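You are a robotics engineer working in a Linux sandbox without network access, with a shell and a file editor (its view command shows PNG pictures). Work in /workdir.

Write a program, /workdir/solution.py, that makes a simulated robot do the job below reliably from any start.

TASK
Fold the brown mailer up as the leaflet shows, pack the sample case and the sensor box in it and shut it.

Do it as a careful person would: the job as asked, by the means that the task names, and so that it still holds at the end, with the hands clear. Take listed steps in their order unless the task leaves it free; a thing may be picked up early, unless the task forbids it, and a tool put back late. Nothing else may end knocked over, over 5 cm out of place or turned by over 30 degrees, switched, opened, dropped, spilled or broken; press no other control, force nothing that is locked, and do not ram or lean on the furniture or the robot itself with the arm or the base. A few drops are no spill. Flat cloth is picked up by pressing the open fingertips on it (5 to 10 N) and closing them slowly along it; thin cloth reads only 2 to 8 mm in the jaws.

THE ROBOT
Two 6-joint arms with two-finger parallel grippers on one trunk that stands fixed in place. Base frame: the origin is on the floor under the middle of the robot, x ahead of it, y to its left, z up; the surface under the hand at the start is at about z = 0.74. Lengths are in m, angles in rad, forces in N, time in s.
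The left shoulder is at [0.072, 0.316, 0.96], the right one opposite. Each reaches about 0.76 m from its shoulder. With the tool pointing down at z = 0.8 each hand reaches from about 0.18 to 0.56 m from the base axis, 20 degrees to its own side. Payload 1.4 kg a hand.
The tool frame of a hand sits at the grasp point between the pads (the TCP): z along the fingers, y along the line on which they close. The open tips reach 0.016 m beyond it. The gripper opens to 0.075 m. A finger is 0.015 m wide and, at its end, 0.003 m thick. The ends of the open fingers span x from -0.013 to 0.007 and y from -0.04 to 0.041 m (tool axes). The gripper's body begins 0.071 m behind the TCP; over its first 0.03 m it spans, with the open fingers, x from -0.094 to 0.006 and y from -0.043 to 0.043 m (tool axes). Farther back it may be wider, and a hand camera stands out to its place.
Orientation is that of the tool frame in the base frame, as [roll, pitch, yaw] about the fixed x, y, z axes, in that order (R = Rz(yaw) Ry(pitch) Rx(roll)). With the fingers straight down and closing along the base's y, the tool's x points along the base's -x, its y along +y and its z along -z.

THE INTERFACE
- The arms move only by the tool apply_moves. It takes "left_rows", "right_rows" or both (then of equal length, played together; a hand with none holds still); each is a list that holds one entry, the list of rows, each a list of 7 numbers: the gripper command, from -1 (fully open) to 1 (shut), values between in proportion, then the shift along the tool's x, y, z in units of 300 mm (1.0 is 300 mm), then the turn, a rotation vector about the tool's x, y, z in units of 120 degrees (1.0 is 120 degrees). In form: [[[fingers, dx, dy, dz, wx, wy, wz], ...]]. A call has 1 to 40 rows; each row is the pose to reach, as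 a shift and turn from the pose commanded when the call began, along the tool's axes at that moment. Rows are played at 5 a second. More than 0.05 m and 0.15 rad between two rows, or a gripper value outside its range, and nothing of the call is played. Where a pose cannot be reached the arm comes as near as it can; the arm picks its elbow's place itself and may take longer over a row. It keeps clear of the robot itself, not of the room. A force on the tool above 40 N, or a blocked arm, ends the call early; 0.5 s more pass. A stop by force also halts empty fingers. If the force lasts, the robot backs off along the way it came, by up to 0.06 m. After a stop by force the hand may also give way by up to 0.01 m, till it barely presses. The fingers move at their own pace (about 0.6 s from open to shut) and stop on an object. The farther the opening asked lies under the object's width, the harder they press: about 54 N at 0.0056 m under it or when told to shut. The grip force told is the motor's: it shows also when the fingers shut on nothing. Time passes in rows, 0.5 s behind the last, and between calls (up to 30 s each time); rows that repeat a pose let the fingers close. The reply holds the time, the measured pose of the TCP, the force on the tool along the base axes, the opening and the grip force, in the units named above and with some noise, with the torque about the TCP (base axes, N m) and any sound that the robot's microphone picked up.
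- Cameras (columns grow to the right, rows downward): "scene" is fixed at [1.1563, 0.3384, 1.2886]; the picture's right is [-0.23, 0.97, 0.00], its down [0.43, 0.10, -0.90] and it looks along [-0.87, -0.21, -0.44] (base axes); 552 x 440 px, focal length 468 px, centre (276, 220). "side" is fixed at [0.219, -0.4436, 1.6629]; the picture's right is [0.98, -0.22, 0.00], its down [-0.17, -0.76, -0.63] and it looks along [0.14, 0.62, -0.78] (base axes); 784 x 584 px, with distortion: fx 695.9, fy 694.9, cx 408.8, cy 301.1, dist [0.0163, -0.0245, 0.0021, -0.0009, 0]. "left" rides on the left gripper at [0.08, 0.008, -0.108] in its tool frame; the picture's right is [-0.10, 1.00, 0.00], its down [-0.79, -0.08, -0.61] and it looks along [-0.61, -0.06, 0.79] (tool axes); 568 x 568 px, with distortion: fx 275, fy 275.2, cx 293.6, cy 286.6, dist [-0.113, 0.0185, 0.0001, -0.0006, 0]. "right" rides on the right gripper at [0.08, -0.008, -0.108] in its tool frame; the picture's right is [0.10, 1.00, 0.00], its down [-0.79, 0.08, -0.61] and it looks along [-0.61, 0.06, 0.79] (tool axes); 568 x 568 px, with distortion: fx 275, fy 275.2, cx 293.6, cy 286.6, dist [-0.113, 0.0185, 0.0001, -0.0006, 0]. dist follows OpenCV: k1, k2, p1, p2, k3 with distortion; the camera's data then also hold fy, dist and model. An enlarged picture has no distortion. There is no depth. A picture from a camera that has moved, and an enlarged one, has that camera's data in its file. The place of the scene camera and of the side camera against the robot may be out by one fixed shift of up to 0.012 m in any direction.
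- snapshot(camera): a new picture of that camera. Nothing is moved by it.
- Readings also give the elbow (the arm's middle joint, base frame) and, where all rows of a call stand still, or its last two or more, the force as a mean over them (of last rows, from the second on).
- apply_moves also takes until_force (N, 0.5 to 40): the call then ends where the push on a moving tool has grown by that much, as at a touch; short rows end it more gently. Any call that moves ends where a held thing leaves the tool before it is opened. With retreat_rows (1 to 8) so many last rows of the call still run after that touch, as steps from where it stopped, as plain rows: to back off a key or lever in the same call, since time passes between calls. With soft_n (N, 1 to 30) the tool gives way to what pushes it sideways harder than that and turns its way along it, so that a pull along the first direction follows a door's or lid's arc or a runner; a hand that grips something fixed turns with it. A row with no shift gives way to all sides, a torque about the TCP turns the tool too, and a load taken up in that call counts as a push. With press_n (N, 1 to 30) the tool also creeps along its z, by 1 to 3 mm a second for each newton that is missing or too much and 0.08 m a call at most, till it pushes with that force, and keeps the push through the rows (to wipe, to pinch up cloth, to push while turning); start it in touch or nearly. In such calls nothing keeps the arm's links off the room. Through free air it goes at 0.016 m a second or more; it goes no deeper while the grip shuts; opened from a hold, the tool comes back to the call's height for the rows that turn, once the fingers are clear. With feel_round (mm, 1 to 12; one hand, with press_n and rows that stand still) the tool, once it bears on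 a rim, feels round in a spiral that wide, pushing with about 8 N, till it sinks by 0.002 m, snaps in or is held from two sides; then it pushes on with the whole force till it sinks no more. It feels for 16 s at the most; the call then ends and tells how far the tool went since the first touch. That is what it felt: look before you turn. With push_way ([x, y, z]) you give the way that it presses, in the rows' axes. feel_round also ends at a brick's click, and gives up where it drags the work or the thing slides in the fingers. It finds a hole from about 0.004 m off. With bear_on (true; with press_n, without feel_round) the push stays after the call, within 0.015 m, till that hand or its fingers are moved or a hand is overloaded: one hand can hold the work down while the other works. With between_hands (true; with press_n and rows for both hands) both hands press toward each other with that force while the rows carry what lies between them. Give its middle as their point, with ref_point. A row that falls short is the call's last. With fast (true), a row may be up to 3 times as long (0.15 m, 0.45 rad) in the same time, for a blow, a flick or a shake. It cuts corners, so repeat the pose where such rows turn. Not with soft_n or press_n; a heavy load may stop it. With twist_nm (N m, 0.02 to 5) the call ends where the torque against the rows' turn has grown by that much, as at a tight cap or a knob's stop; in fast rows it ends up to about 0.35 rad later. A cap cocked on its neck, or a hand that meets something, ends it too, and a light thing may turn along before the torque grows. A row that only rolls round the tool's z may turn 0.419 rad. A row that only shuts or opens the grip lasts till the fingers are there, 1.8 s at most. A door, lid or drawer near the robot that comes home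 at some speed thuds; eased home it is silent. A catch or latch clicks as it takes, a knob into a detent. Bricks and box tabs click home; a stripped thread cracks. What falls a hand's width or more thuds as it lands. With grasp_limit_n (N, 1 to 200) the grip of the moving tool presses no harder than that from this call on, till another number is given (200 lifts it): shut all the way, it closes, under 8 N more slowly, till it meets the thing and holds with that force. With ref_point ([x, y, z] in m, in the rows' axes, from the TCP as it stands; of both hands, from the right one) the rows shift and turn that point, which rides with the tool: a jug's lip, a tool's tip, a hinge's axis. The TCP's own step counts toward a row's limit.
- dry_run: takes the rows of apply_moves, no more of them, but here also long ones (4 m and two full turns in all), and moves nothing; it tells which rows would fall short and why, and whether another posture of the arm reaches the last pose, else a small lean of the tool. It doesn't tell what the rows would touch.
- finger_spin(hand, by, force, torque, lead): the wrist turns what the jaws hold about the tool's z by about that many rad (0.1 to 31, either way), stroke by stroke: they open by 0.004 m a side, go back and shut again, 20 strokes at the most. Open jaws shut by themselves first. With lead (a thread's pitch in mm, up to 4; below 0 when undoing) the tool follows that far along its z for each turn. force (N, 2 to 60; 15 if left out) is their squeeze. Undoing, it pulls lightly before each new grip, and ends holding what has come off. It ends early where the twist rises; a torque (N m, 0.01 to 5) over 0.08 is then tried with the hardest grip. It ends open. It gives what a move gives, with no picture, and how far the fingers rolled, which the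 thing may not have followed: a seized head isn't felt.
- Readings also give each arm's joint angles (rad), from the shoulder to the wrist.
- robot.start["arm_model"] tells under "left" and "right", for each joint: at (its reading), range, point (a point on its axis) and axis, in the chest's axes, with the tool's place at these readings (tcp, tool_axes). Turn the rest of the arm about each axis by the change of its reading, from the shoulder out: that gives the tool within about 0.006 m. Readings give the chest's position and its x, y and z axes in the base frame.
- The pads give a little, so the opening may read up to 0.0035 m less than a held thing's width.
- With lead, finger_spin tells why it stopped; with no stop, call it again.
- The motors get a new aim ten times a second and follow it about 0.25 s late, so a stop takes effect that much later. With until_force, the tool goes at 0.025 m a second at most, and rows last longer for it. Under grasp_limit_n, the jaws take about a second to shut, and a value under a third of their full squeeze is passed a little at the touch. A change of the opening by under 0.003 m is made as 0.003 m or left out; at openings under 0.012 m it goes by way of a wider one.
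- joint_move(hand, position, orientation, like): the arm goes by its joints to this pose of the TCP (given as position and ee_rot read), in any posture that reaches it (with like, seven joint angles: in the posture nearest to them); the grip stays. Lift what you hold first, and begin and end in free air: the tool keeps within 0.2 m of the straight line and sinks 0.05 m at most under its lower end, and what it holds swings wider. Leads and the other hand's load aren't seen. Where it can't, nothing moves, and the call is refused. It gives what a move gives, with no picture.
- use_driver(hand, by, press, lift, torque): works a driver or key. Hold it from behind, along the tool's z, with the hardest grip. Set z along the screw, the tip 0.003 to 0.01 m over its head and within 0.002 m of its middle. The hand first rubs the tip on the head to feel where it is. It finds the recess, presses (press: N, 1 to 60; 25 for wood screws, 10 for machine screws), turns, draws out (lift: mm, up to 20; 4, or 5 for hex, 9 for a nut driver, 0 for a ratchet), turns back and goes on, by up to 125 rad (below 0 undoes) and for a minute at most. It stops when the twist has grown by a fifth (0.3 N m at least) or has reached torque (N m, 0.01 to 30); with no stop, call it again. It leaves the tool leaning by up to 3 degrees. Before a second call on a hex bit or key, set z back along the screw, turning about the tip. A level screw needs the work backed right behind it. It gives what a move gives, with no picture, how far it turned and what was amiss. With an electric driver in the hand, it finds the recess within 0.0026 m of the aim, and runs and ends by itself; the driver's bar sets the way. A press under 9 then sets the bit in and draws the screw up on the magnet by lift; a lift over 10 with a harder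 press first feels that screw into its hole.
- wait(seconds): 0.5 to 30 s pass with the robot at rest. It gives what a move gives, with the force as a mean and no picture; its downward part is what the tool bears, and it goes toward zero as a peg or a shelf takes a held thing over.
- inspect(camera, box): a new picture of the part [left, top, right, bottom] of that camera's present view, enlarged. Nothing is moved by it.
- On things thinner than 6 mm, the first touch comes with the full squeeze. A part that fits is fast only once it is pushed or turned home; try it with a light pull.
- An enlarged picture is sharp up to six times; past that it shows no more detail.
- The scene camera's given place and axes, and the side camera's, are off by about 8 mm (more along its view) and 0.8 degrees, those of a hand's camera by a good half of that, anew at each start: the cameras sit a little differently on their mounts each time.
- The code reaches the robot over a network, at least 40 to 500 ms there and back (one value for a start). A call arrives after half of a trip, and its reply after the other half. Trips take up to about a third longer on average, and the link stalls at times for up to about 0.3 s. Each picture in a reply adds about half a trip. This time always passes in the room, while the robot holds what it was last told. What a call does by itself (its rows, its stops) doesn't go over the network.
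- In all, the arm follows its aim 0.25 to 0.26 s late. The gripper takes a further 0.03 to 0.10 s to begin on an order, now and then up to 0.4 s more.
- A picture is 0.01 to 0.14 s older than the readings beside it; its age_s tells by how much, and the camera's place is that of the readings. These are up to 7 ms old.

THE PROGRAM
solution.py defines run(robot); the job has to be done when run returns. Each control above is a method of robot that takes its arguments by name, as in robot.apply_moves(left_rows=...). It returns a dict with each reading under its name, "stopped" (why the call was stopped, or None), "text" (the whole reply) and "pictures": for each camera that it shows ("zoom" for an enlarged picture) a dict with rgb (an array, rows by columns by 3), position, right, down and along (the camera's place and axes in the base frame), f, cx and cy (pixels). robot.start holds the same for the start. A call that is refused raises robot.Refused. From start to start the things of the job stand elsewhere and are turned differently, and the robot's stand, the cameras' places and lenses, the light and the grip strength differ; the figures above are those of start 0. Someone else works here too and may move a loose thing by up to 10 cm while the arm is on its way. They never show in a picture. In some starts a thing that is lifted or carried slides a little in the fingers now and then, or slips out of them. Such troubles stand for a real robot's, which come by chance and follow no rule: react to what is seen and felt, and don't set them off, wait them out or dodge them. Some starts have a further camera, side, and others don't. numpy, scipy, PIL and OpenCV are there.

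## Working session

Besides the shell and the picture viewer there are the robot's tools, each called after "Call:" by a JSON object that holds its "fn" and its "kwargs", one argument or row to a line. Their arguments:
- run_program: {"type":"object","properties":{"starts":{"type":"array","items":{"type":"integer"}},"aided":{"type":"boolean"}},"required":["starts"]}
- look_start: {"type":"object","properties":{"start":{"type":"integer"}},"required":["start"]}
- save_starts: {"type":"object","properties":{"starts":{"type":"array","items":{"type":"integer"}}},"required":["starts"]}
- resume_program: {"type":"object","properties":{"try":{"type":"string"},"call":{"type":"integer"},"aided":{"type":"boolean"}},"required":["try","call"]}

Start 0 reads:
clock: 0.0
left_position: [0.1878, 0.5205, 0.9742]
left_ee_rot: [-3.142, -0.002, -3.131]
left_force: [0.4, 0.4, -1.1]
left_moment: [-0.02, -0.01, 0.04]
left_finger_gap: 0.075
left_finger_force: 0.0
left_joint angles: [-0.909, 0.03, 0.0, 1.819, 1.293, 1.573, -0.901]
left_elbow: [0.077, 0.322, 1.2239]
right_position: [0.3059, -0.379, 0.9711]
right_ee_rot: [-3.137, -0.019, 3.131]
right_force: [0.7, -0.6, -0.2]
right_moment: [0.02, 0.04, -0.04]
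right_finger_gap: 0.075
right_finger_force: 0.1
right_joint angles: [-0.262, 0.124, 0.0, 1.731, 1.302, 1.581, -0.251]
right_elbow: [0.1112, -0.314, 1.2221]
chest position: [0.0002, -0.0, 0.9599]
chest axes: [[1.0, -0.0002, 0.0], [0.0002, 1.0, 0.0], [0.0, 0.0, 1.0]]
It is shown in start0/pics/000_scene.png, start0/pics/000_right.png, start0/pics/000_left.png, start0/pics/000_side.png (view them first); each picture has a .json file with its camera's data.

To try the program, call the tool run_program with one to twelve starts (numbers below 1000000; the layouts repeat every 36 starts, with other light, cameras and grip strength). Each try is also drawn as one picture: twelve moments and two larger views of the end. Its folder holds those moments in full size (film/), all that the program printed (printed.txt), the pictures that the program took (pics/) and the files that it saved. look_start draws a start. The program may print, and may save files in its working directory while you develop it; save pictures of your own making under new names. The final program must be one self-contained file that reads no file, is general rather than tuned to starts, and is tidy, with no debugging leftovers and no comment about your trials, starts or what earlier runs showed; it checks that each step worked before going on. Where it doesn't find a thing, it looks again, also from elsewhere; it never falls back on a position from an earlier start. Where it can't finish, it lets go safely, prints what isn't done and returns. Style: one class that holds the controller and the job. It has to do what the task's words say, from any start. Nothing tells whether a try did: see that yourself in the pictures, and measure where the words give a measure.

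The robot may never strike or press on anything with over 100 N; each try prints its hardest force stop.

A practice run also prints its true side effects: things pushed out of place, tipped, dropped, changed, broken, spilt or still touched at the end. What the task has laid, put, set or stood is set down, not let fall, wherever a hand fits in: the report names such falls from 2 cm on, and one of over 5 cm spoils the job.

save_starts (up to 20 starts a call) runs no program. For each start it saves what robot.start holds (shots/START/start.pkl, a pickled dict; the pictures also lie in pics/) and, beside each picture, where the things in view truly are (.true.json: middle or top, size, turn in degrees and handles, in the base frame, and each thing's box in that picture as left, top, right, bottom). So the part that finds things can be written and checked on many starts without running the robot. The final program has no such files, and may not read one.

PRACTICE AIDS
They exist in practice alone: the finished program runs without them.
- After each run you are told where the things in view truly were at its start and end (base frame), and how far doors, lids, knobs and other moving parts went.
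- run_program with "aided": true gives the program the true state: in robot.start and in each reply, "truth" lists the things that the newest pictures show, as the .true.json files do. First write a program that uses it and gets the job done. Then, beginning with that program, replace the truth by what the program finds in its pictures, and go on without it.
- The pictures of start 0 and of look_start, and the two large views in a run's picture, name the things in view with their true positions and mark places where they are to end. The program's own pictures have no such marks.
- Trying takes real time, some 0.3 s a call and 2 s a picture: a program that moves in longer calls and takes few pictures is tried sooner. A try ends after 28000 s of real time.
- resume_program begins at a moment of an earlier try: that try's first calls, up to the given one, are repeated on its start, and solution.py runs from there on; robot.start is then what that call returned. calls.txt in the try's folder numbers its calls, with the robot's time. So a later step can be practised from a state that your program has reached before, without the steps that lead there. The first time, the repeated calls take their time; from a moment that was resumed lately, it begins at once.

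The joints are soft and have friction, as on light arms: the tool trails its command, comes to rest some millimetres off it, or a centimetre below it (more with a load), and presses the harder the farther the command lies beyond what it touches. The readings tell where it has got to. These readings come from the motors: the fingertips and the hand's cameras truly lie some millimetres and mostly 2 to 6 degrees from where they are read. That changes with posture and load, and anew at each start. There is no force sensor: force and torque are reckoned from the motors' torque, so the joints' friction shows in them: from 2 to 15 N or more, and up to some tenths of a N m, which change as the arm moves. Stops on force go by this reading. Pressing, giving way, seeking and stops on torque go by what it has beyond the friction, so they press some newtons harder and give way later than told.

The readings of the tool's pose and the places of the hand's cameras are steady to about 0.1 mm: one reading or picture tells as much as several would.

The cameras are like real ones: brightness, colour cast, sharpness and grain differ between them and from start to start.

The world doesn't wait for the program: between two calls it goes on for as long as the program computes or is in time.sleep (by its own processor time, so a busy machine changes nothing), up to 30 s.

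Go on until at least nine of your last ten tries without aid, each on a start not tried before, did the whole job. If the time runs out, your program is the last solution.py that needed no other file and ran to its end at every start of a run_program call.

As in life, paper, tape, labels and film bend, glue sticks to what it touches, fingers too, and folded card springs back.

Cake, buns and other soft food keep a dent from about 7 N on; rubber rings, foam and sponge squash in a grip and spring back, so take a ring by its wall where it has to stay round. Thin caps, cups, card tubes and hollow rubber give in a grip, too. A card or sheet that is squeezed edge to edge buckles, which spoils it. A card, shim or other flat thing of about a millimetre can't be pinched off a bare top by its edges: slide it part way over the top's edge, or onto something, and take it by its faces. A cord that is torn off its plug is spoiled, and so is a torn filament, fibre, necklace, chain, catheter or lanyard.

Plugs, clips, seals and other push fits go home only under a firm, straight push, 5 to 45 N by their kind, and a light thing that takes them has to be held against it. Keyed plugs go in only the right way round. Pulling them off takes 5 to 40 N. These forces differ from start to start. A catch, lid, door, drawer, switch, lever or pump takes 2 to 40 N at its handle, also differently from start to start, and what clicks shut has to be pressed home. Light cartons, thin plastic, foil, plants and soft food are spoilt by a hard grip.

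```bash
cd /workdir; ls -laR . | head -60; cat start0/pics/*.json; nproc; free -g; python3 -c "import cv2, scipy, numpy; print(cv2.__version__, scipy.__version__, numpy.__version__)"; pip list 2>/dev/null
```

```text
.:
total 16
drwxr-xr-x  4 agent agent 4096 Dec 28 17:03 .
drwxr-xr-x 22 root  root  4096 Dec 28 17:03 ..
drwxr-xr-x  2 agent agent 4096 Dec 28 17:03 pics
drwxr-xr-x  3 agent agent 4096 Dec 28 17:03 start0

./pics:
total 8
drwxr-xr-x 2 agent agent 4096 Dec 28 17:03 .
drwxr-xr-x 4 agent agent 4096 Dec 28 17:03 ..

./start0:
total 12
drwxr-xr-x 3 agent agent 4096 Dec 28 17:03 .
drwxr-xr-x 4 agent agent 4096 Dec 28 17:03 ..
drwxr-xr-x 2 agent agent 4096 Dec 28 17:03 pics

./start0/pics:
total 1900
drwxr-xr-x 2 agent agent   4096 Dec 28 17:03 .
drwxr-xr-x 3 agent agent   4096 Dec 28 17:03 ..
-rw-r--r-- 1 agent agent    276 Jan  1  1970 000_left.json
-rw-r--r-- 1 agent agent 374394 Jan  1  1970 000_left.png
-rw-r--r-- 1 agent agent    278 Jan  1  1970 000_right.json
-rw-r--r-- 1 agent agent 453382 Jan  1  1970 000_right.png
-rw-r--r-- 1 agent agent    196 Jan  1  1970 000_scene.json
-rw-r--r-- 1 agent agent 413458 Jan  1  1970 000_scene.png
-rw-r--r-- 1 agent agent    277 Jan  1  1970 000_side.json
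-rw-r--r-- 1 agent agent 673345 Jan  1  1970 000_side.png
{"position": [0.1079, 0.5274, 1.0811], "right": [0.0873, 0.9962, -0.0012], "down": [0.789, -0.0683, 0.6105], "along": [0.6081, -0.0542, -0.792], "f": 275.0, "cx": 293.6, "cy": 286.6, "fy": 275.2, "dist": [-0.113, 0.0185, 0.0001, -0.0006, 0], "model": "radial", "age_s": 0.095}{"position": [0.2277, -0.3858, 1.0802], "right": [-0.0872, 0.9962, -0.0045], "down": [0.7995, 0.0726, 0.5962], "along": [0.5943, 0.0484, -0.8028], "f": 275.0, "cx": 293.6, "cy": 286.6, "fy": 275.2, "dist": [-0.113, 0.0185, 0.0001, -0.0006, 0], "model": "radial", "age_s": 0.092}{"position": [1.1563, 0.3384, 1.2886], "right": [-0.2337, 0.9723, 0.0], "down": [0.4271, 0.1027, -0.8983], "along": [-0.8735, -0.21, -0.4393], "f": 467.8, "cx": 276.0, "cy": 220.0, "age_s": 0.078}{"position": [0.219, -0.4436, 1.6629], "right": [0.9763, -0.2165, 0.0], "down": [-0.1678, -0.7567, -0.6319], "along": [0.1368, 0.6169, -0.7751], "f": 695.9, "cx": 408.8, "cy": 301.1, "fy": 694.9, "dist": [0.0163, -0.0245, 0.0021, -0.0009, 0], "model": "radial", "age_s": 0.072}2
               total        used        free      shared  buff/cache   available
Mem:               3           0           3           0           0           3
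Swap:              0           0           0
4.12.0 1.16.1 2.3.5
```

View /workdir/start0/pics/000_scene.png

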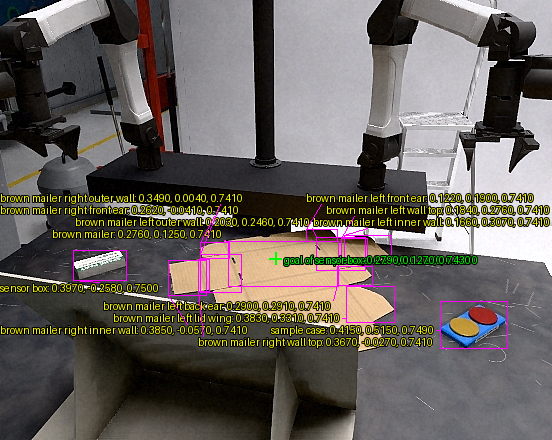

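View /workdir/start0/pics/000_side.png

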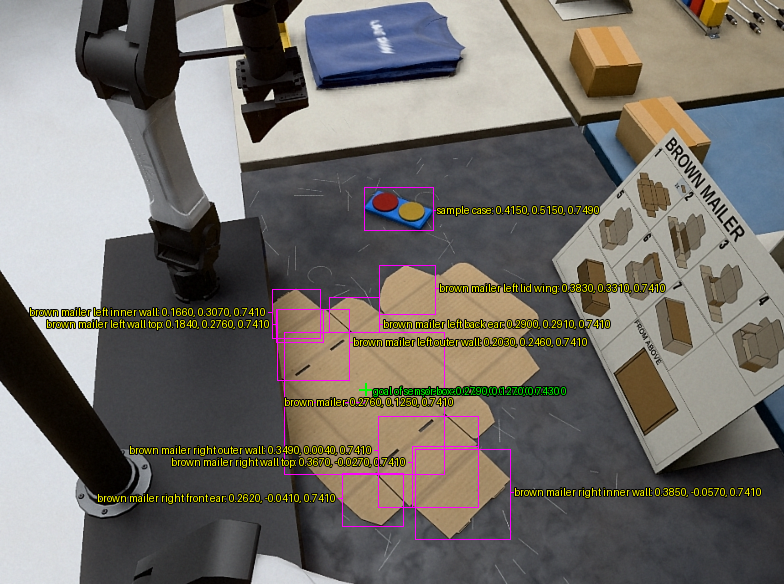

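View /workdir/start0/pics/000_left.png

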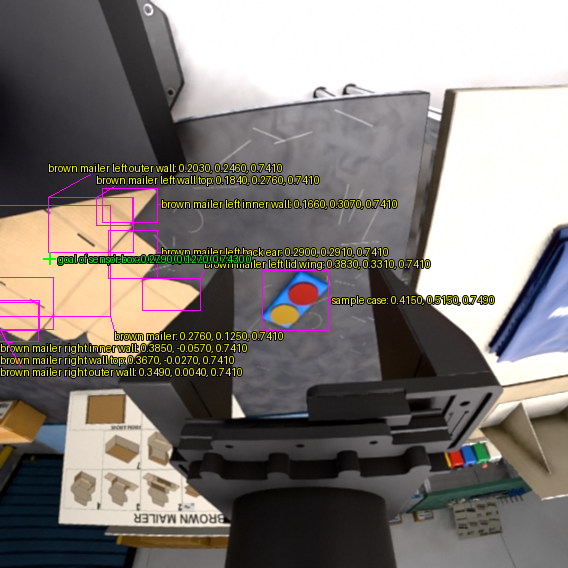

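View /workdir/start0/pics/000_right.png

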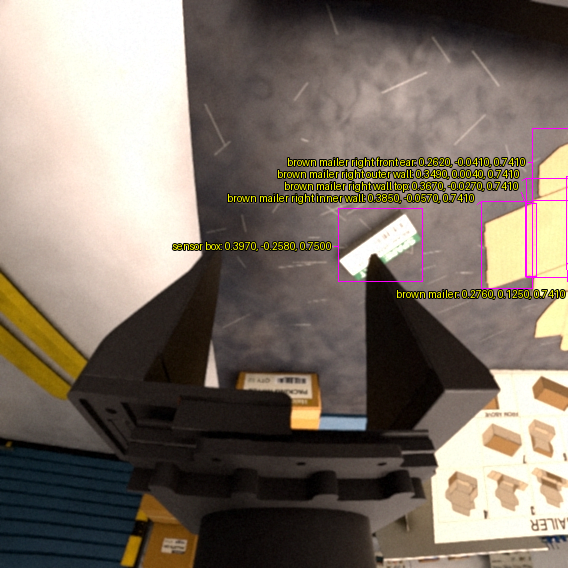

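Call:
{"fn": "save_starts", "kwargs": {
  "starts": [0,1,2,3,4,5,6,7,8,9,10,11,12,13,14,15,16,17]
}}

```text
shots/0: start.pkl, pics/000_scene.true.json, pics/000_right.true.json, pics/000_left.true.json, pics/000_side.true.json
shots/1: start.pkl, pics/000_scene.true.json, pics/000_right.true.json, pics/000_left.true.json, pics/000_side.true.json
shots/2: start.pkl, pics/000_scene.true.json, pics/000_right.true.json, pics/000_left.true.json, pics/000_side.true.json
shots/3: start.pkl, pics/000_scene.true.json, pics/000_right.true.json, pics/000_left.true.json, pics/000_side.true.json
shots/4: start.pkl, pics/000_scene.true.json, pics/000_right.true.json, pics/000_left.true.json, pics/000_side.true.json
shots/5: start.pkl, pics/000_scene.true.json, pics/000_right.true.json, pics/000_left.true.json, pics/000_side.true.json
shots/6: start.pkl, pics/000_scene.true.json, pics/000_right.true.json, pics/000_left.true.json, pics/000_side.true.json
shots/7: start.pkl, pics/000_scene.true.json, pics/000_right.true.json, pics/000_left.true.json, pics/000_side.true.json
shots/8: start.pkl, pics/000_scene.true.json, pics/000_right.true.json, pics/000_left.true.json, pics/000_side.true.json
shots/9: start.pkl, pics/000_scene.true.json, pics/000_right.true.json, pics/000_left.true.json, pics/000_side.true.json
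shots/10: start.pkl, pics/000_scene.true.json, pics/000_right.true.json, pics/000_left.true.json, pics/000_side.true.json
shots/11: start.pkl, pics/000_scene.true.json, pics/000_right.true.json, pics/000_left.true.json, pics/000_side.true.json
shots/12: start.pkl, pics/000_scene.true.json, pics/000_right.true.json, pics/000_left.true.json, pics/000_side.true.json
shots/13: start.pkl, pics/000_scene.true.json, pics/000_right.true.json, pics/000_left.true.json, pics/000_side.true.json
shots/14: start.pkl, pics/000_scene.true.json, pics/000_right.true.json, pics/000_left.true.json, pics/000_side.true.json
shots/15: start.pkl, pics/000_scene.true.json, pics/000_right.true.json, pics/000_left.true.json, pics/000_side.true.json
shots/16: start.pkl, pics/000_scene.true.json, pics/000_right.true.json, pics/000_left.true.json, pics/000_side.true.json
shots/17: start.pkl, pics/000_scene.true.json, pics/000_right.true.json, pics/000_left.true.json, pics/000_side.true.json
```

Call:
{"fn": "save_starts", "kwargs": {
  "starts": [18,19,20,21,22,23,24,25,26,27,28,29,30,31,32,33,34,35]
}}

```text
shots/18: start.pkl, pics/000_scene.true.json, pics/000_right.true.json, pics/000_left.true.json, pics/000_side.true.json
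shots/19: start.pkl, pics/000_scene.true.json, pics/000_right.true.json, pics/000_left.true.json, pics/000_side.true.json
shots/20: start.pkl, pics/000_scene.true.json, pics/000_right.true.json, pics/000_left.true.json, pics/000_side.true.json
shots/21: start.pkl, pics/000_scene.true.json, pics/000_right.true.json, pics/000_left.true.json, pics/000_side.true.json
shots/22: start.pkl, pics/000_scene.true.json, pics/000_right.true.json, pics/000_left.true.json, pics/000_side.true.json
shots/23: start.pkl, pics/000_scene.true.json, pics/000_right.true.json, pics/000_left.true.json, pics/000_side.true.json
shots/24: start.pkl, pics/000_scene.true.json, pics/000_right.true.json, pics/000_left.true.json, pics/000_side.true.json
shots/25: start.pkl, pics/000_scene.true.json, pics/000_right.true.json, pics/000_left.true.json, pics/000_side.true.json
shots/26: start.pkl, pics/000_scene.true.json, pics/000_right.true.json, pics/000_left.true.json, pics/000_side.true.json
shots/27: start.pkl, pics/000_scene.true.json, pics/000_right.true.json, pics/000_left.true.json, pics/000_side.true.json
shots/28: start.pkl, pics/000_scene.true.json, pics/000_right.true.json, pics/000_left.true.json, pics/000_side.true.json
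shots/29: start.pkl, pics/000_scene.true.json, pics/000_right.true.json, pics/000_left.true.json, pics/000_side.true.json
shots/30: start.pkl, pics/000_scene.true.json, pics/000_right.true.json, pics/000_left.true.json, pics/000_side.true.json
shots/31: start.pkl, pics/000_scene.true.json, pics/000_right.true.json, pics/000_left.true.json, pics/000_side.true.json
shots/32: start.pkl, pics/000_scene.true.json, pics/000_right.true.json, pics/000_left.true.json, pics/000_side.true.json
shots/33: start.pkl, pics/000_scene.true.json, pics/000_right.true.json, pics/000_left.true.json, pics/000_side.true.json
shots/34: start.pkl, pics/000_scene.true.json, pics/000_right.true.json, pics/000_left.true.json, pics/000_side.true.json
shots/35: start.pkl, pics/000_scene.true.json, pics/000_right.true.json, pics/000_left.true.json, pics/000_side.true.json
```

```bash
cd /workdir; ls -R shots/0; cat shots/0/pics/000_side.true.json; python3 -c "
import pickle
d=pickle.load(open('shots/0/start.pkl','rb'))
for k,v in d.items():
    if k=='pictures':
        for c,p in v.items(): print(c,{a:(b if a!='rgb' else b.shape) for a,b in p.items()})
    else: print(k,':',v)
"
```

```text
shots/0:
pics
start.pkl

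shots/0/pics:
000_left.json
000_left.png
000_left.true.json
000_right.json
000_right.png
000_right.true.json
000_scene.json
000_scene.png
000_scene.true.json
000_side.json
000_side.png
000_side.true.json
{"time_s": 0.0, "things": [{"name": "brown mailer", "centre": [0.276, 0.125, 0.741], "size": [0.216, 0.133, 0.003], "yaw": -59.0, "tilt": 0, "foot_top_z": [0.74, 0.743], "box": [284, 332, 444, 474]}, {"name": "sample case", "centre": [0.415, 0.515, 0.749], "size": [0.12, 0.056, 0.019], "yaw": 140.0, "tilt": 0, "foot_top_z": [0.74, 0.759], "box": [364, 187, 433, 230]}, {"name": "brown mailer inside", "top": [0.279, 0.127, 0.743], "size": [0.172, 0.106], "yaw": -59.0}, {"name": "sensor box", "centre": [0.397, -0.258, 0.75], "size": [0.1, 0.045, 0.02], "yaw": -43.0, "tilt": 0, "foot_top_z": [0.74, 0.76]}, {"name": "brown mailer left inner wall", "centre": [0.166, 0.307, 0.741], "handles": [[0.154, 0.327, 0.741]], "moves": "turns", "axis": [0.86, 0.52, 0.0], "pivot": [0.183, 0.279, 0.741], "now": 0.0, "shut_open": [90.0, 0.0], "box": [272, 289, 320, 338]}, {"name": "brown mailer left wall top", "centre": [0.184, 0.276, 0.741], "moves": "turns", "axis": [0.86, 0.52, 0.0], "pivot": [0.186, 0.273, 0.741], "now": 0.0, "shut_open": [90.0, 0.0], "box": [276, 309, 323, 342]}, {"name": "brown mailer left back ear", "centre": [0.29, 0.291, 0.741], "handles": [[0.274, 0.31, 0.741]], "moves": "turns", "axis": [0.86, 0.52, 0.0], "pivot": [0.307, 0.266, 0.741], "now": 0.0, "shut_open": [90.0, 0.0], "box": [329, 297, 379, 332]}, {"name": "brown mailer left lid wing", "centre": [0.383, 0.331, 0.741], "handles": [[0.382, 0.359, 0.741]], "moves": "turns", "axis": [0.86, 0.52, 0.0], "pivot": [0.393, 0.309, 0.741], "now": 0.0, "shut_open": [90.0, 0.0], "box": [379, 265, 435, 314]}, {"name": "brown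 mailer left outer wall", "centre": [0.203, 0.246, 0.741], "moves": "turns", "axis": [0.86, 0.52, 0.0], "pivot": [0.22, 0.218, 0.741], "now": 0.0, "shut_open": [90.0, 0.0], "box": [277, 309, 349, 380]}, {"name": "brown mailer right inner wall", "centre": [0.385, -0.057, 0.741], "handles": [[0.398, -0.078, 0.741]], "moves": "turns", "axis": [-0.86, -0.52, 0.0], "pivot": [0.369, -0.029, 0.741], "now": 0.0, "shut_open": [90.0, 0.0], "box": [415, 449, 510, 539]}, {"name": "brown mailer right front ear", "centre": [0.262, -0.041, 0.741], "handles": [[0.278, -0.06, 0.741]], "moves": "turns", "axis": [-0.86, -0.52, 0.0], "pivot": [0.245, -0.016, 0.741], "now": -0.0, "shut_open": [90.0, 0.0], "box": [342, 473, 403, 526]}, {"name": "brown mailer left front ear", "centre": [0.122, 0.19, 0.741], "handles": [[0.113, 0.213, 0.741]], "moves": "turns", "axis": [0.86, 0.52, 0.0], "pivot": [0.136, 0.163, 0.741], "now": -0.0, "shut_open": [90.0, 0.0]}, {"name": "brown mailer right wall top", "centre": [0.367, -0.027, 0.741], "moves": "turns", "axis": [-0.86, -0.52, 0.0], "pivot": [0.365, -0.024, 0.741], "now": 0.0, "shut_open": [90.0, 0.0], "box": [412, 446, 478, 507]}, {"name": "brown mailer right outer wall", "centre": [0.349, 0.004, 0.741], "moves": "turns", "axis": [-0.86, -0.52, 0.0], "pivot": [0.332, 0.032, 0.741], "now": 0.0, "shut_open": [90.0, 0.0], "box": [378, 416, 478, 507]}]}stopped : None
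text : clock: 0.0
left_position: [0.1878, 0.5205, 0.9742]
left_ee_rot: [-3.142, -0.002, -3.131]
left_force: [0.4, 0.4, -1.1]
left_moment: [-0.02, -0.01, 0.04]
left_finger_gap: 0.075
left_finger_force: 0.0
left_joint angles: [-0.909, 0.03, 0.0, 1.819, 1.293, 1.573, -0.901]
left_elbow: [0.077, 0.322, 1.2239]
right_position: [0.3059, -0.379, 0.9711]
right_ee_rot: [-3.137, -0.019, 3.131]
right_force: [0.7, -0.6, -0.2]
right_moment: [0.02, 0.04, -0.04]
right_finger_gap: 0.075
right_finger_force: 0.1
right_joint angles: [-0.262, 0.124, 0.0, 1.731, 1.302, 1.581, -0.251]
right_elbow: [0.1112, -0.314, 1.2221]
chest position: [0.0002, -0.0, 0.9599]
chest axes: [[1.0, -0.0002, 0.0], [0.0002, 1.0, 0.0], [0.0, 0.0, 1.0]]
clock : 0.0
left_position : [0.1878, 0.5205, 0.9742]
left_ee_rot : [-3.142, -0.002, -3.131]
left_force : [0.4, 0.4, -1.1]
left_moment : [-0.02, -0.01, 0.04]
left_finger_gap : 0.075
left_finger_force : 0.0
left_joint angles : [-0.909, 0.03, 0.0, 1.819, 1.293, 1.573, -0.901]
left_elbow : [0.077, 0.322, 1.2239]
right_position : [0.3059, -0.379, 0.9711]
right_ee_rot : [-3.137, -0.019, 3.131]
right_force : [0.7, -0.6, -0.2]
right_moment : [0.02, 0.04, -0.04]
right_finger_gap : 0.075
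right_finger_force : 0.1
right_joint angles : [-0.262, 0.124, 0.0, 1.731, 1.302, 1.581, -0.251]
right_elbow : [0.1112, -0.314, 1.2221]
chest position : [0.0002, -0.0, 0.9599]
chest axes : [[1.0, -0.0002, 0.0], [0.0002, 1.0, 0.0], [0.0, 0.0, 1.0]]
scene {'position': array([1.1563, 0.3384, 1.2886]), 'right': array([-0.2337,  0.9723,  0.    ]), 'down': array([ 0.4271,  0.1027, -0.8983]), 'along': array([-0.8735, -0.21  , -0.4393]), 'f': 467.8, 'cx': 276.0, 'cy': 220.0, 'age_s': 0.078, 'rgb': (440, 552, 3)}
right {'position': array([ 0.2277, -0.3858,  1.0802]), 'right': array([-0.0872,  0.9962, -0.0045]), 'down': array([0.7995, 0.0726, 0.5962]), 'along': array([ 0.5943,  0.0484, -0.8028]), 'f': 275.0, 'cx': 293.6, 'cy': 286.6, 'fy': 275.2, 'dist': array([-1.13e-01,  1.85e-02,  1.00e-04, -6.00e-04,  0.00e+00]), 'model': 'radial', 'age_s': 0.092, 'rgb': (568, 568, 3)}
left {'position': array([0.1079, 0.5274, 1.0811]), 'right': array([ 0.0873,  0.9962, -0.0012]), 'down': array([ 0.789 , -0.0683,  0.6105]), 'along': array([ 0.6081, -0.0542, -0.792 ]), 'f': 275.0, 'cx': 293.6, 'cy': 286.6, 'fy': 275.2, 'dist': array([-1.13e-01,  1.85e-02,  1.00e-04, -6.00e-04,  0.00e+00]), 'model': 'radial', 'age_s': 0.095, 'rgb': (568, 568, 3)}
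side {'position': array([ 0.219 , -0.4436,  1.6629]), 'right': array([ 0.9763, -0.2165,  0.    ]), 'down': array([-0.1678, -0.7567, -0.6319]), 'along': array([ 0.1368,  0.6169, -0.7751]), 'f': 695.9, 'cx': 408.8, 'cy': 301.1, 'fy': 694.9, 'dist': array([ 0.0163, -0.0245,  0.0021, -0.0009,  0.    ]), 'model': 'radial', 'age_s': 0.072, 'rgb': (584, 784, 3)}
arm_model : {'left': {'at': [-0.91001, 0.03037, 0.0, 1.81863, 1.29346, 1.57219, -0.89989], 'range': [[-2.58309, 3.01942], [-1.53589, 2.05949], [0.0, 0.0], [0.03491, 3.05433], [-1.53589, 1.53589], [0.03491, 3.10669], [-2.05949, 2.05949]], 'point': [[0.06, 0.3, -0.0409], [0.0723, 0.3158, 0.0], [0.0723, 0.3158, 0.0], [0.0772, 0.3221, 0.2639], [0.2319, 0.5211, 0.2543], [0.2561, 0.5523, 0.1802], [0.2318, 0.5211, 0.145]], 'axis': [[0.0, 0.0, -1.0], [-0.7895, 0.6137, 0.0], [0.0, 0.0, 0.0], [-0.7895, 0.6137, 0.0], [-0.7895, 0.6137, 0.0], [0.6137, 0.7895, -0.001], [0.0017, -0.0001, 1.0]], 'slides': [False, False, False, False, False, False, False], 'tcp': [0.1876, 0.5206, 0.014], 'tool_axes': [[-0.9999, -0.0101, 0.0017], [-0.0101, 1.0, 0.0001], [-0.0017, 0.0001, -1.0]]}, 'right': {'at': [-0.26215, 0.12462, 0.0, 1.73189, 1.30254, 1.58057, -0.2515], 'range': [[-2.58309, 3.01942], [-1.53589, 2.05949], [0.0, 0.0], [0.03491, 3.05433], [-1.53589, 1.53589], [0.03491, 3.10669], [-2.05949, 2.05949]], 'point': [[0.06, -0.3, -0.0409], [0.0793, -0.3052, 0.0], [0.0793, -0.3052, 0.0], [0.111, -0.3137, 0.262], [0.3544, -0.379, 0.2505], [0.3913, -0.3889, 0.1758], [0.3524, -0.3788, 0.1412]], 'axis': [[0.0, 0.0, 1.0], [0.2592, 0.9658, 0.0], [0.0, 0.0, 0.0], [0.2592, 0.9658, 0.0], [0.2592, 0.9658, 0.0], [-0.9657, 0.2592, 0.0173], [-0.0193, -0.005, -0.9998]], 'slides': [False, False, False, False, False, False, False], 'tcp': [0.3059, -0.379, 0.0111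], 'tool_axes': [[-0.9998, 0.0106, 0.0192], [0.0105, 0.9999, -0.0052], [-0.0193, -0.005, -0.9998]]}}
```

```bash
cd /workdir; mkdir -p tmp; cat > tmp/sum.py <<'E'
import json,pickle,glob,numpy as np
from PIL import Image
for s in range(36):
    d=pickle.load(open(f'shots/{s}/start.pkl','rb'))
    T={}
    for f in glob.glob(f'shots/{s}/pics/*.true.json'):
        for t in json.load(open(f))['things']: T[t['name']]=t
    m=T['brown mailer'];a=T.get('sample case');b=T.get('sensor box')
    f=lambda t:(t['centre'],t['size'],t['yaw']) if t else None
    print(s,f(m),f(a),f(b),list(d['pictures']),[n for n in T if not n.startswith('brown') and n not in('sample case','sensor box')])
E
python3 tmp/sum.py
python3 -c "
from PIL import Image
im=Image.open('shots/0/pics/000_side.png'); print(im.size)
im.resize((1568,1168),Image.LANCZOS).save('tmp/a.png')
"
```

```text
0 ([0.276, 0.125, 0.741], [0.216, 0.133, 0.003], -59.0) ([0.415, 0.515, 0.749], [0.12, 0.056, 0.019], 140.0) ([0.397, -0.258, 0.75], [0.1, 0.045, 0.02], -43.0) ['scene', 'right', 'left', 'side'] []
1 ([0.411, 0.107, 0.741], [0.216, 0.133, 0.003], 25.0) ([0.464, 0.479, 0.749], [0.12, 0.056, 0.019], -102.0) ([0.478, -0.228, 0.75], [0.1, 0.045, 0.02], -177.0) ['scene', 'right', 'left', 'side'] []
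2 ([0.328, 0.041, 0.741], [0.216, 0.133, 0.003], -80.0) ([0.576, 0.309, 0.749], [0.12, 0.056, 0.019], 44.0) ([0.513, -0.152, 0.75], [0.1, 0.045, 0.02], -106.0) ['scene', 'right', 'left', 'side'] []
3 ([0.397, 0.145, 0.741], [0.216, 0.133, 0.003], 21.0) ([0.482, 0.516, 0.749], [0.12, 0.056, 0.019], 35.0) ([0.437, -0.248, 0.75], [0.1, 0.045, 0.02], -94.0) ['scene', 'right', 'left', 'side'] []
4 ([0.467, 0.094, 0.741], [0.216, 0.133, 0.003], -165.0) ([0.374, 0.407, 0.749], [0.12, 0.056, 0.019], -57.0) ([0.461, -0.361, 0.75], [0.1, 0.045, 0.02], 82.0) ['scene', 'right', 'left', 'side'] []
5 ([0.41, 0.002, 0.741], [0.216, 0.133, 0.003], -56.0) ([0.559, 0.329, 0.749], [0.12, 0.056, 0.019], 37.0) ([0.484, -0.3, 0.75], [0.1, 0.045, 0.02], 126.0) ['scene', 'right', 'left', 'side'] []
6 ([0.406, 0.152, 0.741], [0.216, 0.133, 0.003], -128.0) ([0.583, 0.426, 0.749], [0.12, 0.056, 0.019], -78.0) ([0.314, -0.233, 0.75], [0.1, 0.045, 0.02], 64.0) ['scene', 'right', 'left', 'side'] []
7 ([0.412, 0.124, 0.741], [0.216, 0.133, 0.003], -63.0) ([0.442, 0.403, 0.749], [0.12, 0.056, 0.019], -66.0) ([0.548, -0.183, 0.75], [0.1, 0.045, 0.02], -56.0) ['scene', 'right', 'left', 'side'] []
8 ([0.535, 0.203, 0.741], [0.216, 0.133, 0.003], 97.0) ([0.545, 0.495, 0.749], [0.12, 0.056, 0.019], -177.0) ([0.704, -0.14, 0.75], [0.1, 0.045, 0.02], 39.0) ['scene', 'right', 'left', 'side'] []
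9 ([0.429, 0.132, 0.741], [0.216, 0.133, 0.003], -94.0) ([0.54, 0.487, 0.749], [0.12, 0.056, 0.019], -173.0) ([0.63, -0.147, 0.75], [0.1, 0.045, 0.02], -137.0) ['scene', 'right', 'left', 'side'] []
10 ([0.363, 0.046, 0.741], [0.216, 0.133, 0.003], -61.0) ([0.341, 0.342, 0.749], [0.12, 0.056, 0.019], -8.0) ([0.374, -0.322, 0.75], [0.1, 0.045, 0.02], -145.0) ['scene', 'right', 'left', 'side'] []
11 ([0.374, 0.139, 0.741], [0.216, 0.133, 0.003], -111.0) ([0.532, 0.398, 0.749], [0.12, 0.056, 0.019], -174.0) ([0.441, -0.214, 0.75], [0.1, 0.045, 0.02], 60.0) ['scene', 'right', 'left', 'side'] []
12 ([0.394, 0.183, 0.741], [0.216, 0.133, 0.003], -57.0) ([0.486, 0.523, 0.749], [0.12, 0.056, 0.019], -7.0) ([0.362, -0.11, 0.75], [0.1, 0.045, 0.02], 92.0) ['scene', 'right', 'left', 'side'] []
13 ([0.413, 0.074, 0.741], [0.216, 0.133, 0.003], -113.0) ([0.65, 0.413, 0.749], [0.12, 0.056, 0.019], -91.0) ([0.486, -0.326, 0.75], [0.1, 0.045, 0.02], 124.0) ['scene', 'right', 'left', 'side'] []
14 ([0.366, 0.078, 0.741], [0.216, 0.133, 0.003], -94.0) ([0.484, 0.337, 0.749], [0.12, 0.056, 0.019], -36.0) ([0.458, -0.275, 0.75], [0.1, 0.045, 0.02], -55.0) ['scene', 'right', 'left', 'side'] []
15 ([0.351, -0.065, 0.741], [0.216, 0.133, 0.003], -79.0) ([0.529, 0.374, 0.749], [0.12, 0.056, 0.019], -117.0) ([0.582, -0.263, 0.75], [0.1, 0.045, 0.02], 125.0) ['scene', 'right', 'left', 'side'] []
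16 ([0.299, 0.048, 0.741], [0.216, 0.133, 0.003], -110.0) ([0.491, 0.4, 0.749], [0.12, 0.056, 0.019], -96.0) ([0.321, -0.29, 0.75], [0.1, 0.045, 0.02], 92.0) ['scene', 'right', 'left', 'side'] []
17 ([0.388, 0.045, 0.741], [0.216, 0.133, 0.003], -79.0) ([0.531, 0.441, 0.749], [0.12, 0.056, 0.019], 135.0) ([0.612, -0.17, 0.75], [0.1, 0.045, 0.02], -129.0) ['scene', 'right', 'left', 'side'] []
18 ([0.331, 0.129, 0.741], [0.216, 0.133, 0.003], -68.0) ([0.454, 0.472, 0.749], [0.12, 0.056, 0.019], -155.0) ([0.295, -0.271, 0.75], [0.1, 0.045, 0.02], -157.0) ['scene', 'right', 'left', 'side'] []
19 ([0.351, 0.023, 0.741], [0.216, 0.133, 0.003], -67.0) ([0.51, 0.386, 0.749], [0.12, 0.056, 0.019], -137.0) ([0.375, -0.35, 0.75], [0.1, 0.045, 0.02], 68.0) ['scene', 'right', 'left', 'side'] []
20 ([0.319, 0.09, 0.741], [0.216, 0.133, 0.003], -106.0) ([0.253, 0.493, 0.749], [0.12, 0.056, 0.019], 40.0) ([0.411, -0.365, 0.75], [0.1, 0.045, 0.02], 54.0) ['scene', 'right', 'left', 'side'] []
21 ([0.345, 0.054, 0.741], [0.216, 0.133, 0.003], -127.0) ([0.571, 0.337, 0.749], [0.12, 0.056, 0.019], -124.0) ([0.269, -0.27, 0.75], [0.1, 0.045, 0.02], 180.0) ['scene', 'right', 'left', 'side'] []
22 ([0.394, 0.081, 0.741], [0.216, 0.133, 0.003], -70.0) ([0.61, 0.527, 0.749], [0.12, 0.056, 0.019], 6.0) ([0.624, -0.143, 0.75], [0.1, 0.045, 0.02], 23.0) ['scene', 'right', 'left', 'side'] []
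23 ([0.358, 0.316, 0.741], [0.216, 0.133, 0.003], 154.0) ([0.289, 0.573, 0.749], [0.12, 0.056, 0.019], -20.0) ([0.484, -0.257, 0.75], [0.1, 0.045, 0.02], 41.0) ['scene', 'right', 'left', 'side'] []
24 ([0.375, -0.133, 0.741], [0.216, 0.133, 0.003], 33.0) ([0.352, 0.318, 0.749], [0.12, 0.056, 0.019], -15.0) ([0.329, -0.409, 0.75], [0.1, 0.045, 0.02], 6.0) ['scene', 'right', 'left', 'side'] []
25 ([0.393, 0.061, 0.741], [0.216, 0.133, 0.003], -12.0) ([0.237, 0.508, 0.749], [0.12, 0.056, 0.019], 81.0) ([0.397, -0.151, 0.75], [0.1, 0.045, 0.02], 120.0) ['scene', 'right', 'left', 'side'] []
26 ([0.272, -0.018, 0.741], [0.216, 0.133, 0.003], -73.0) ([0.261, 0.427, 0.749], [0.12, 0.056, 0.019], 77.0) ([0.312, -0.451, 0.75], [0.1, 0.045, 0.02], -15.0) ['scene', 'right', 'left', 'side'] []
27 ([0.539, 0.043, 0.741], [0.216, 0.133, 0.003], 94.0) ([0.388, 0.29, 0.749], [0.12, 0.056, 0.019], -143.0) ([0.537, -0.27, 0.75], [0.1, 0.045, 0.02], 165.0) ['scene', 'right', 'left', 'side'] []
28 ([0.292, 0.105, 0.741], [0.216, 0.133, 0.003], -83.0) ([0.237, 0.484, 0.749], [0.12, 0.056, 0.019], -169.0) ([0.485, -0.089, 0.75], [0.1, 0.045, 0.02], 179.0) ['scene', 'right', 'left', 'side'] []
29 ([0.347, 0.041, 0.741], [0.216, 0.133, 0.003], -101.0) ([0.436, 0.375, 0.749], [0.12, 0.056, 0.019], -109.0) ([0.382, -0.423, 0.75], [0.1, 0.045, 0.02], -60.0) ['scene', 'right', 'left', 'side'] []
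30 ([0.4, 0.117, 0.741], [0.216, 0.133, 0.003], -84.0) ([0.614, 0.409, 0.749], [0.12, 0.056, 0.019], 15.0) ([0.606, -0.156, 0.75], [0.1, 0.045, 0.02], -111.0) ['scene', 'right', 'left', 'side'] []
31 ([0.38, -0.007, 0.741], [0.216, 0.133, 0.003], -78.0) ([0.467, 0.326, 0.749], [0.12, 0.056, 0.019], 150.0) ([0.428, -0.388, 0.75], [0.1, 0.045, 0.02], 50.0) ['scene', 'right', 'left', 'side'] []
32 ([0.498, -0.007, 0.741], [0.216, 0.133, 0.003], 46.0) ([0.541, 0.42, 0.749], [0.12, 0.056, 0.019], -74.0) ([0.429, -0.358, 0.75], [0.1, 0.045, 0.02], -149.0) ['scene', 'right', 'left', 'side'] []
33 ([0.356, 0.027, 0.741], [0.216, 0.133, 0.003], -83.0) ([0.545, 0.278, 0.749], [0.12, 0.056, 0.019], 50.0) ([0.305, -0.309, 0.75], [0.1, 0.045, 0.02], -151.0) ['scene', 'right', 'left', 'side'] []
34 ([0.372, 0.141, 0.741], [0.216, 0.133, 0.003], -177.0) ([0.402, 0.397, 0.749], [0.12, 0.056, 0.019], -155.0) ([0.594, -0.283, 0.75], [0.1, 0.045, 0.02], 33.0) ['scene', 'right', 'left', 'side'] []
35 ([0.27, 0.041, 0.741], [0.216, 0.133, 0.003], -77.0) ([0.529, 0.268, 0.749], [0.12, 0.056, 0.019], 15.0) ([0.283, -0.339, 0.75], [0.1, 0.045, 0.02], 29.0) ['scene', 'right', 'left', 'side'] []
(784, 584)
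```

View /workdir/tmp/a.png

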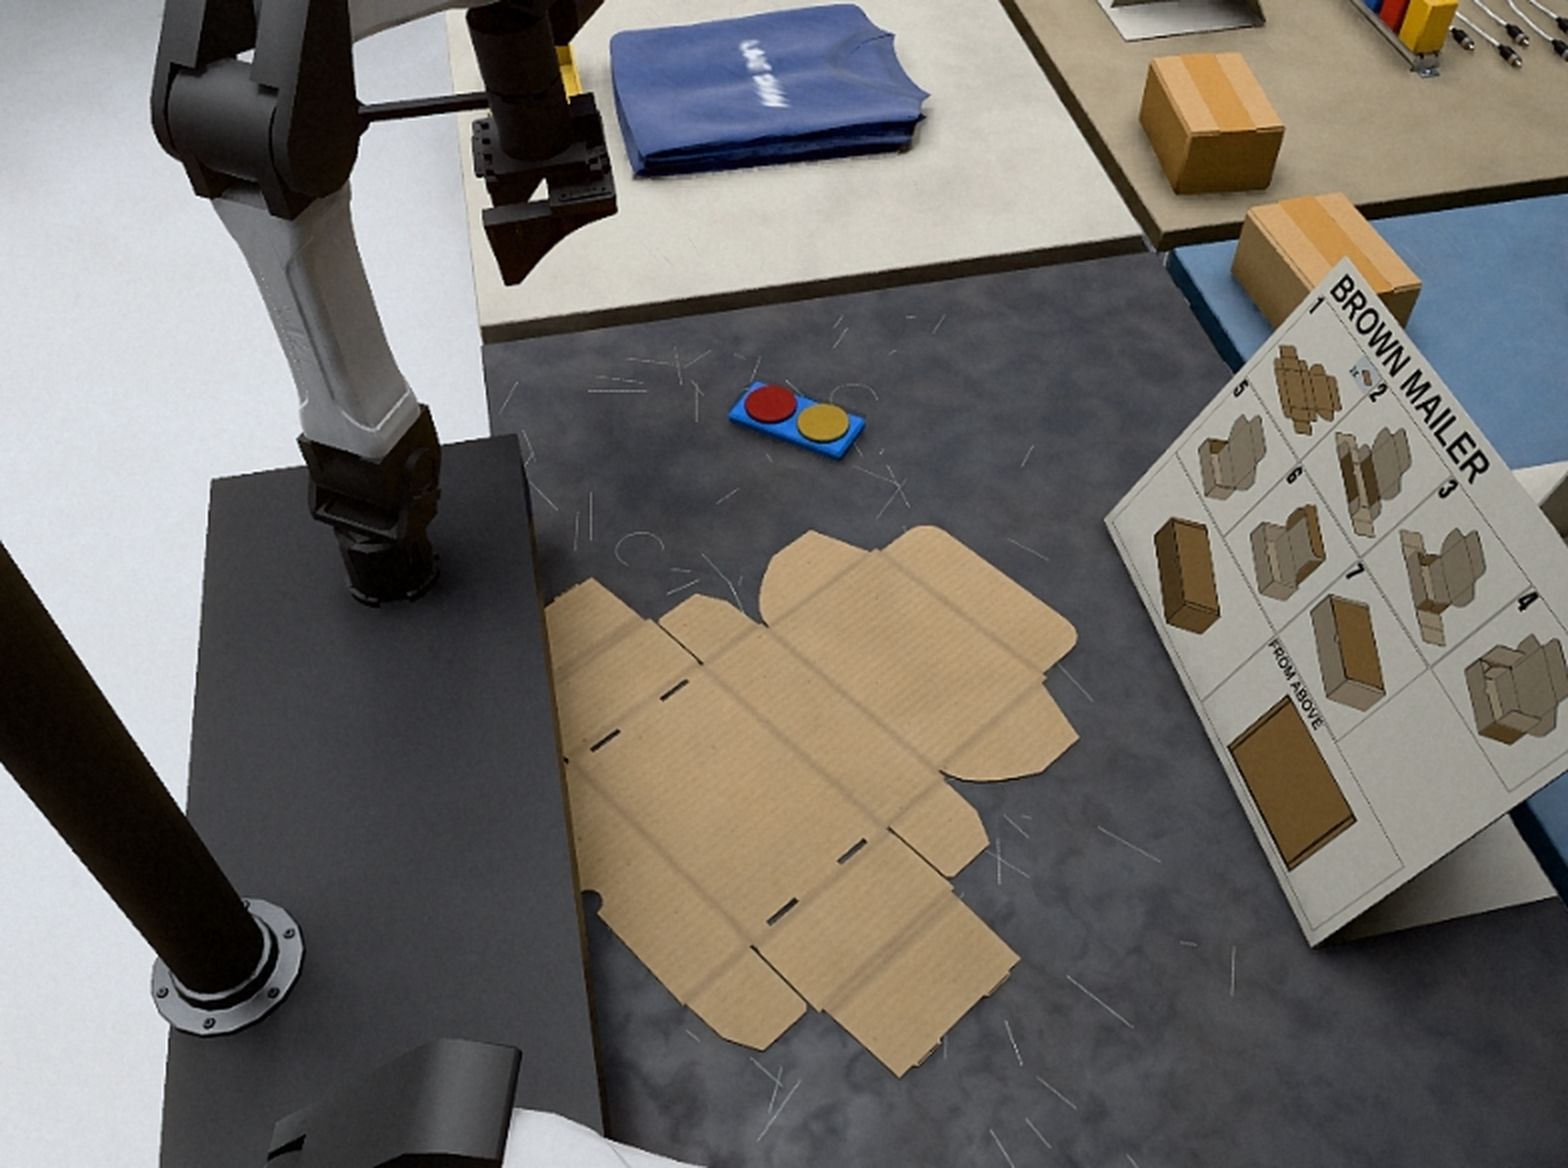

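```bash
cd /workdir; python3 -c "
from PIL import Image, ImageDraw
for k in range(3):
    W=Image.new('RGB',(4*490,3*365))
    for i in range(12):
        s=k*12+i
        im=Image.open(f'shots/{s}/pics/000_side.png').resize((490,365),Image.LANCZOS)
        ImageDraw.Draw(im).text((5,5),str(s),fill=(255,0,0))
        W.paste(im,((i%4)*490,(i//4)*365))
    W.save(f'tmp/side{k}.png')
"
cat > solution.py <<'E'
def run(robot):
    r=robot.start
    print(dir(robot))
    for box in ([540,120,784,480],[550,130,730,310],[620,180,784,400],[560,240,740,470]):
        r=robot.inspect(camera="side",box=box)
        print(r['text'])
    r=robot.inspect(camera="left",box=[60,380,260,540])
    r=robot.inspect(camera="right",box=[420,360,568,540])
E
```

```text
(no output)
```

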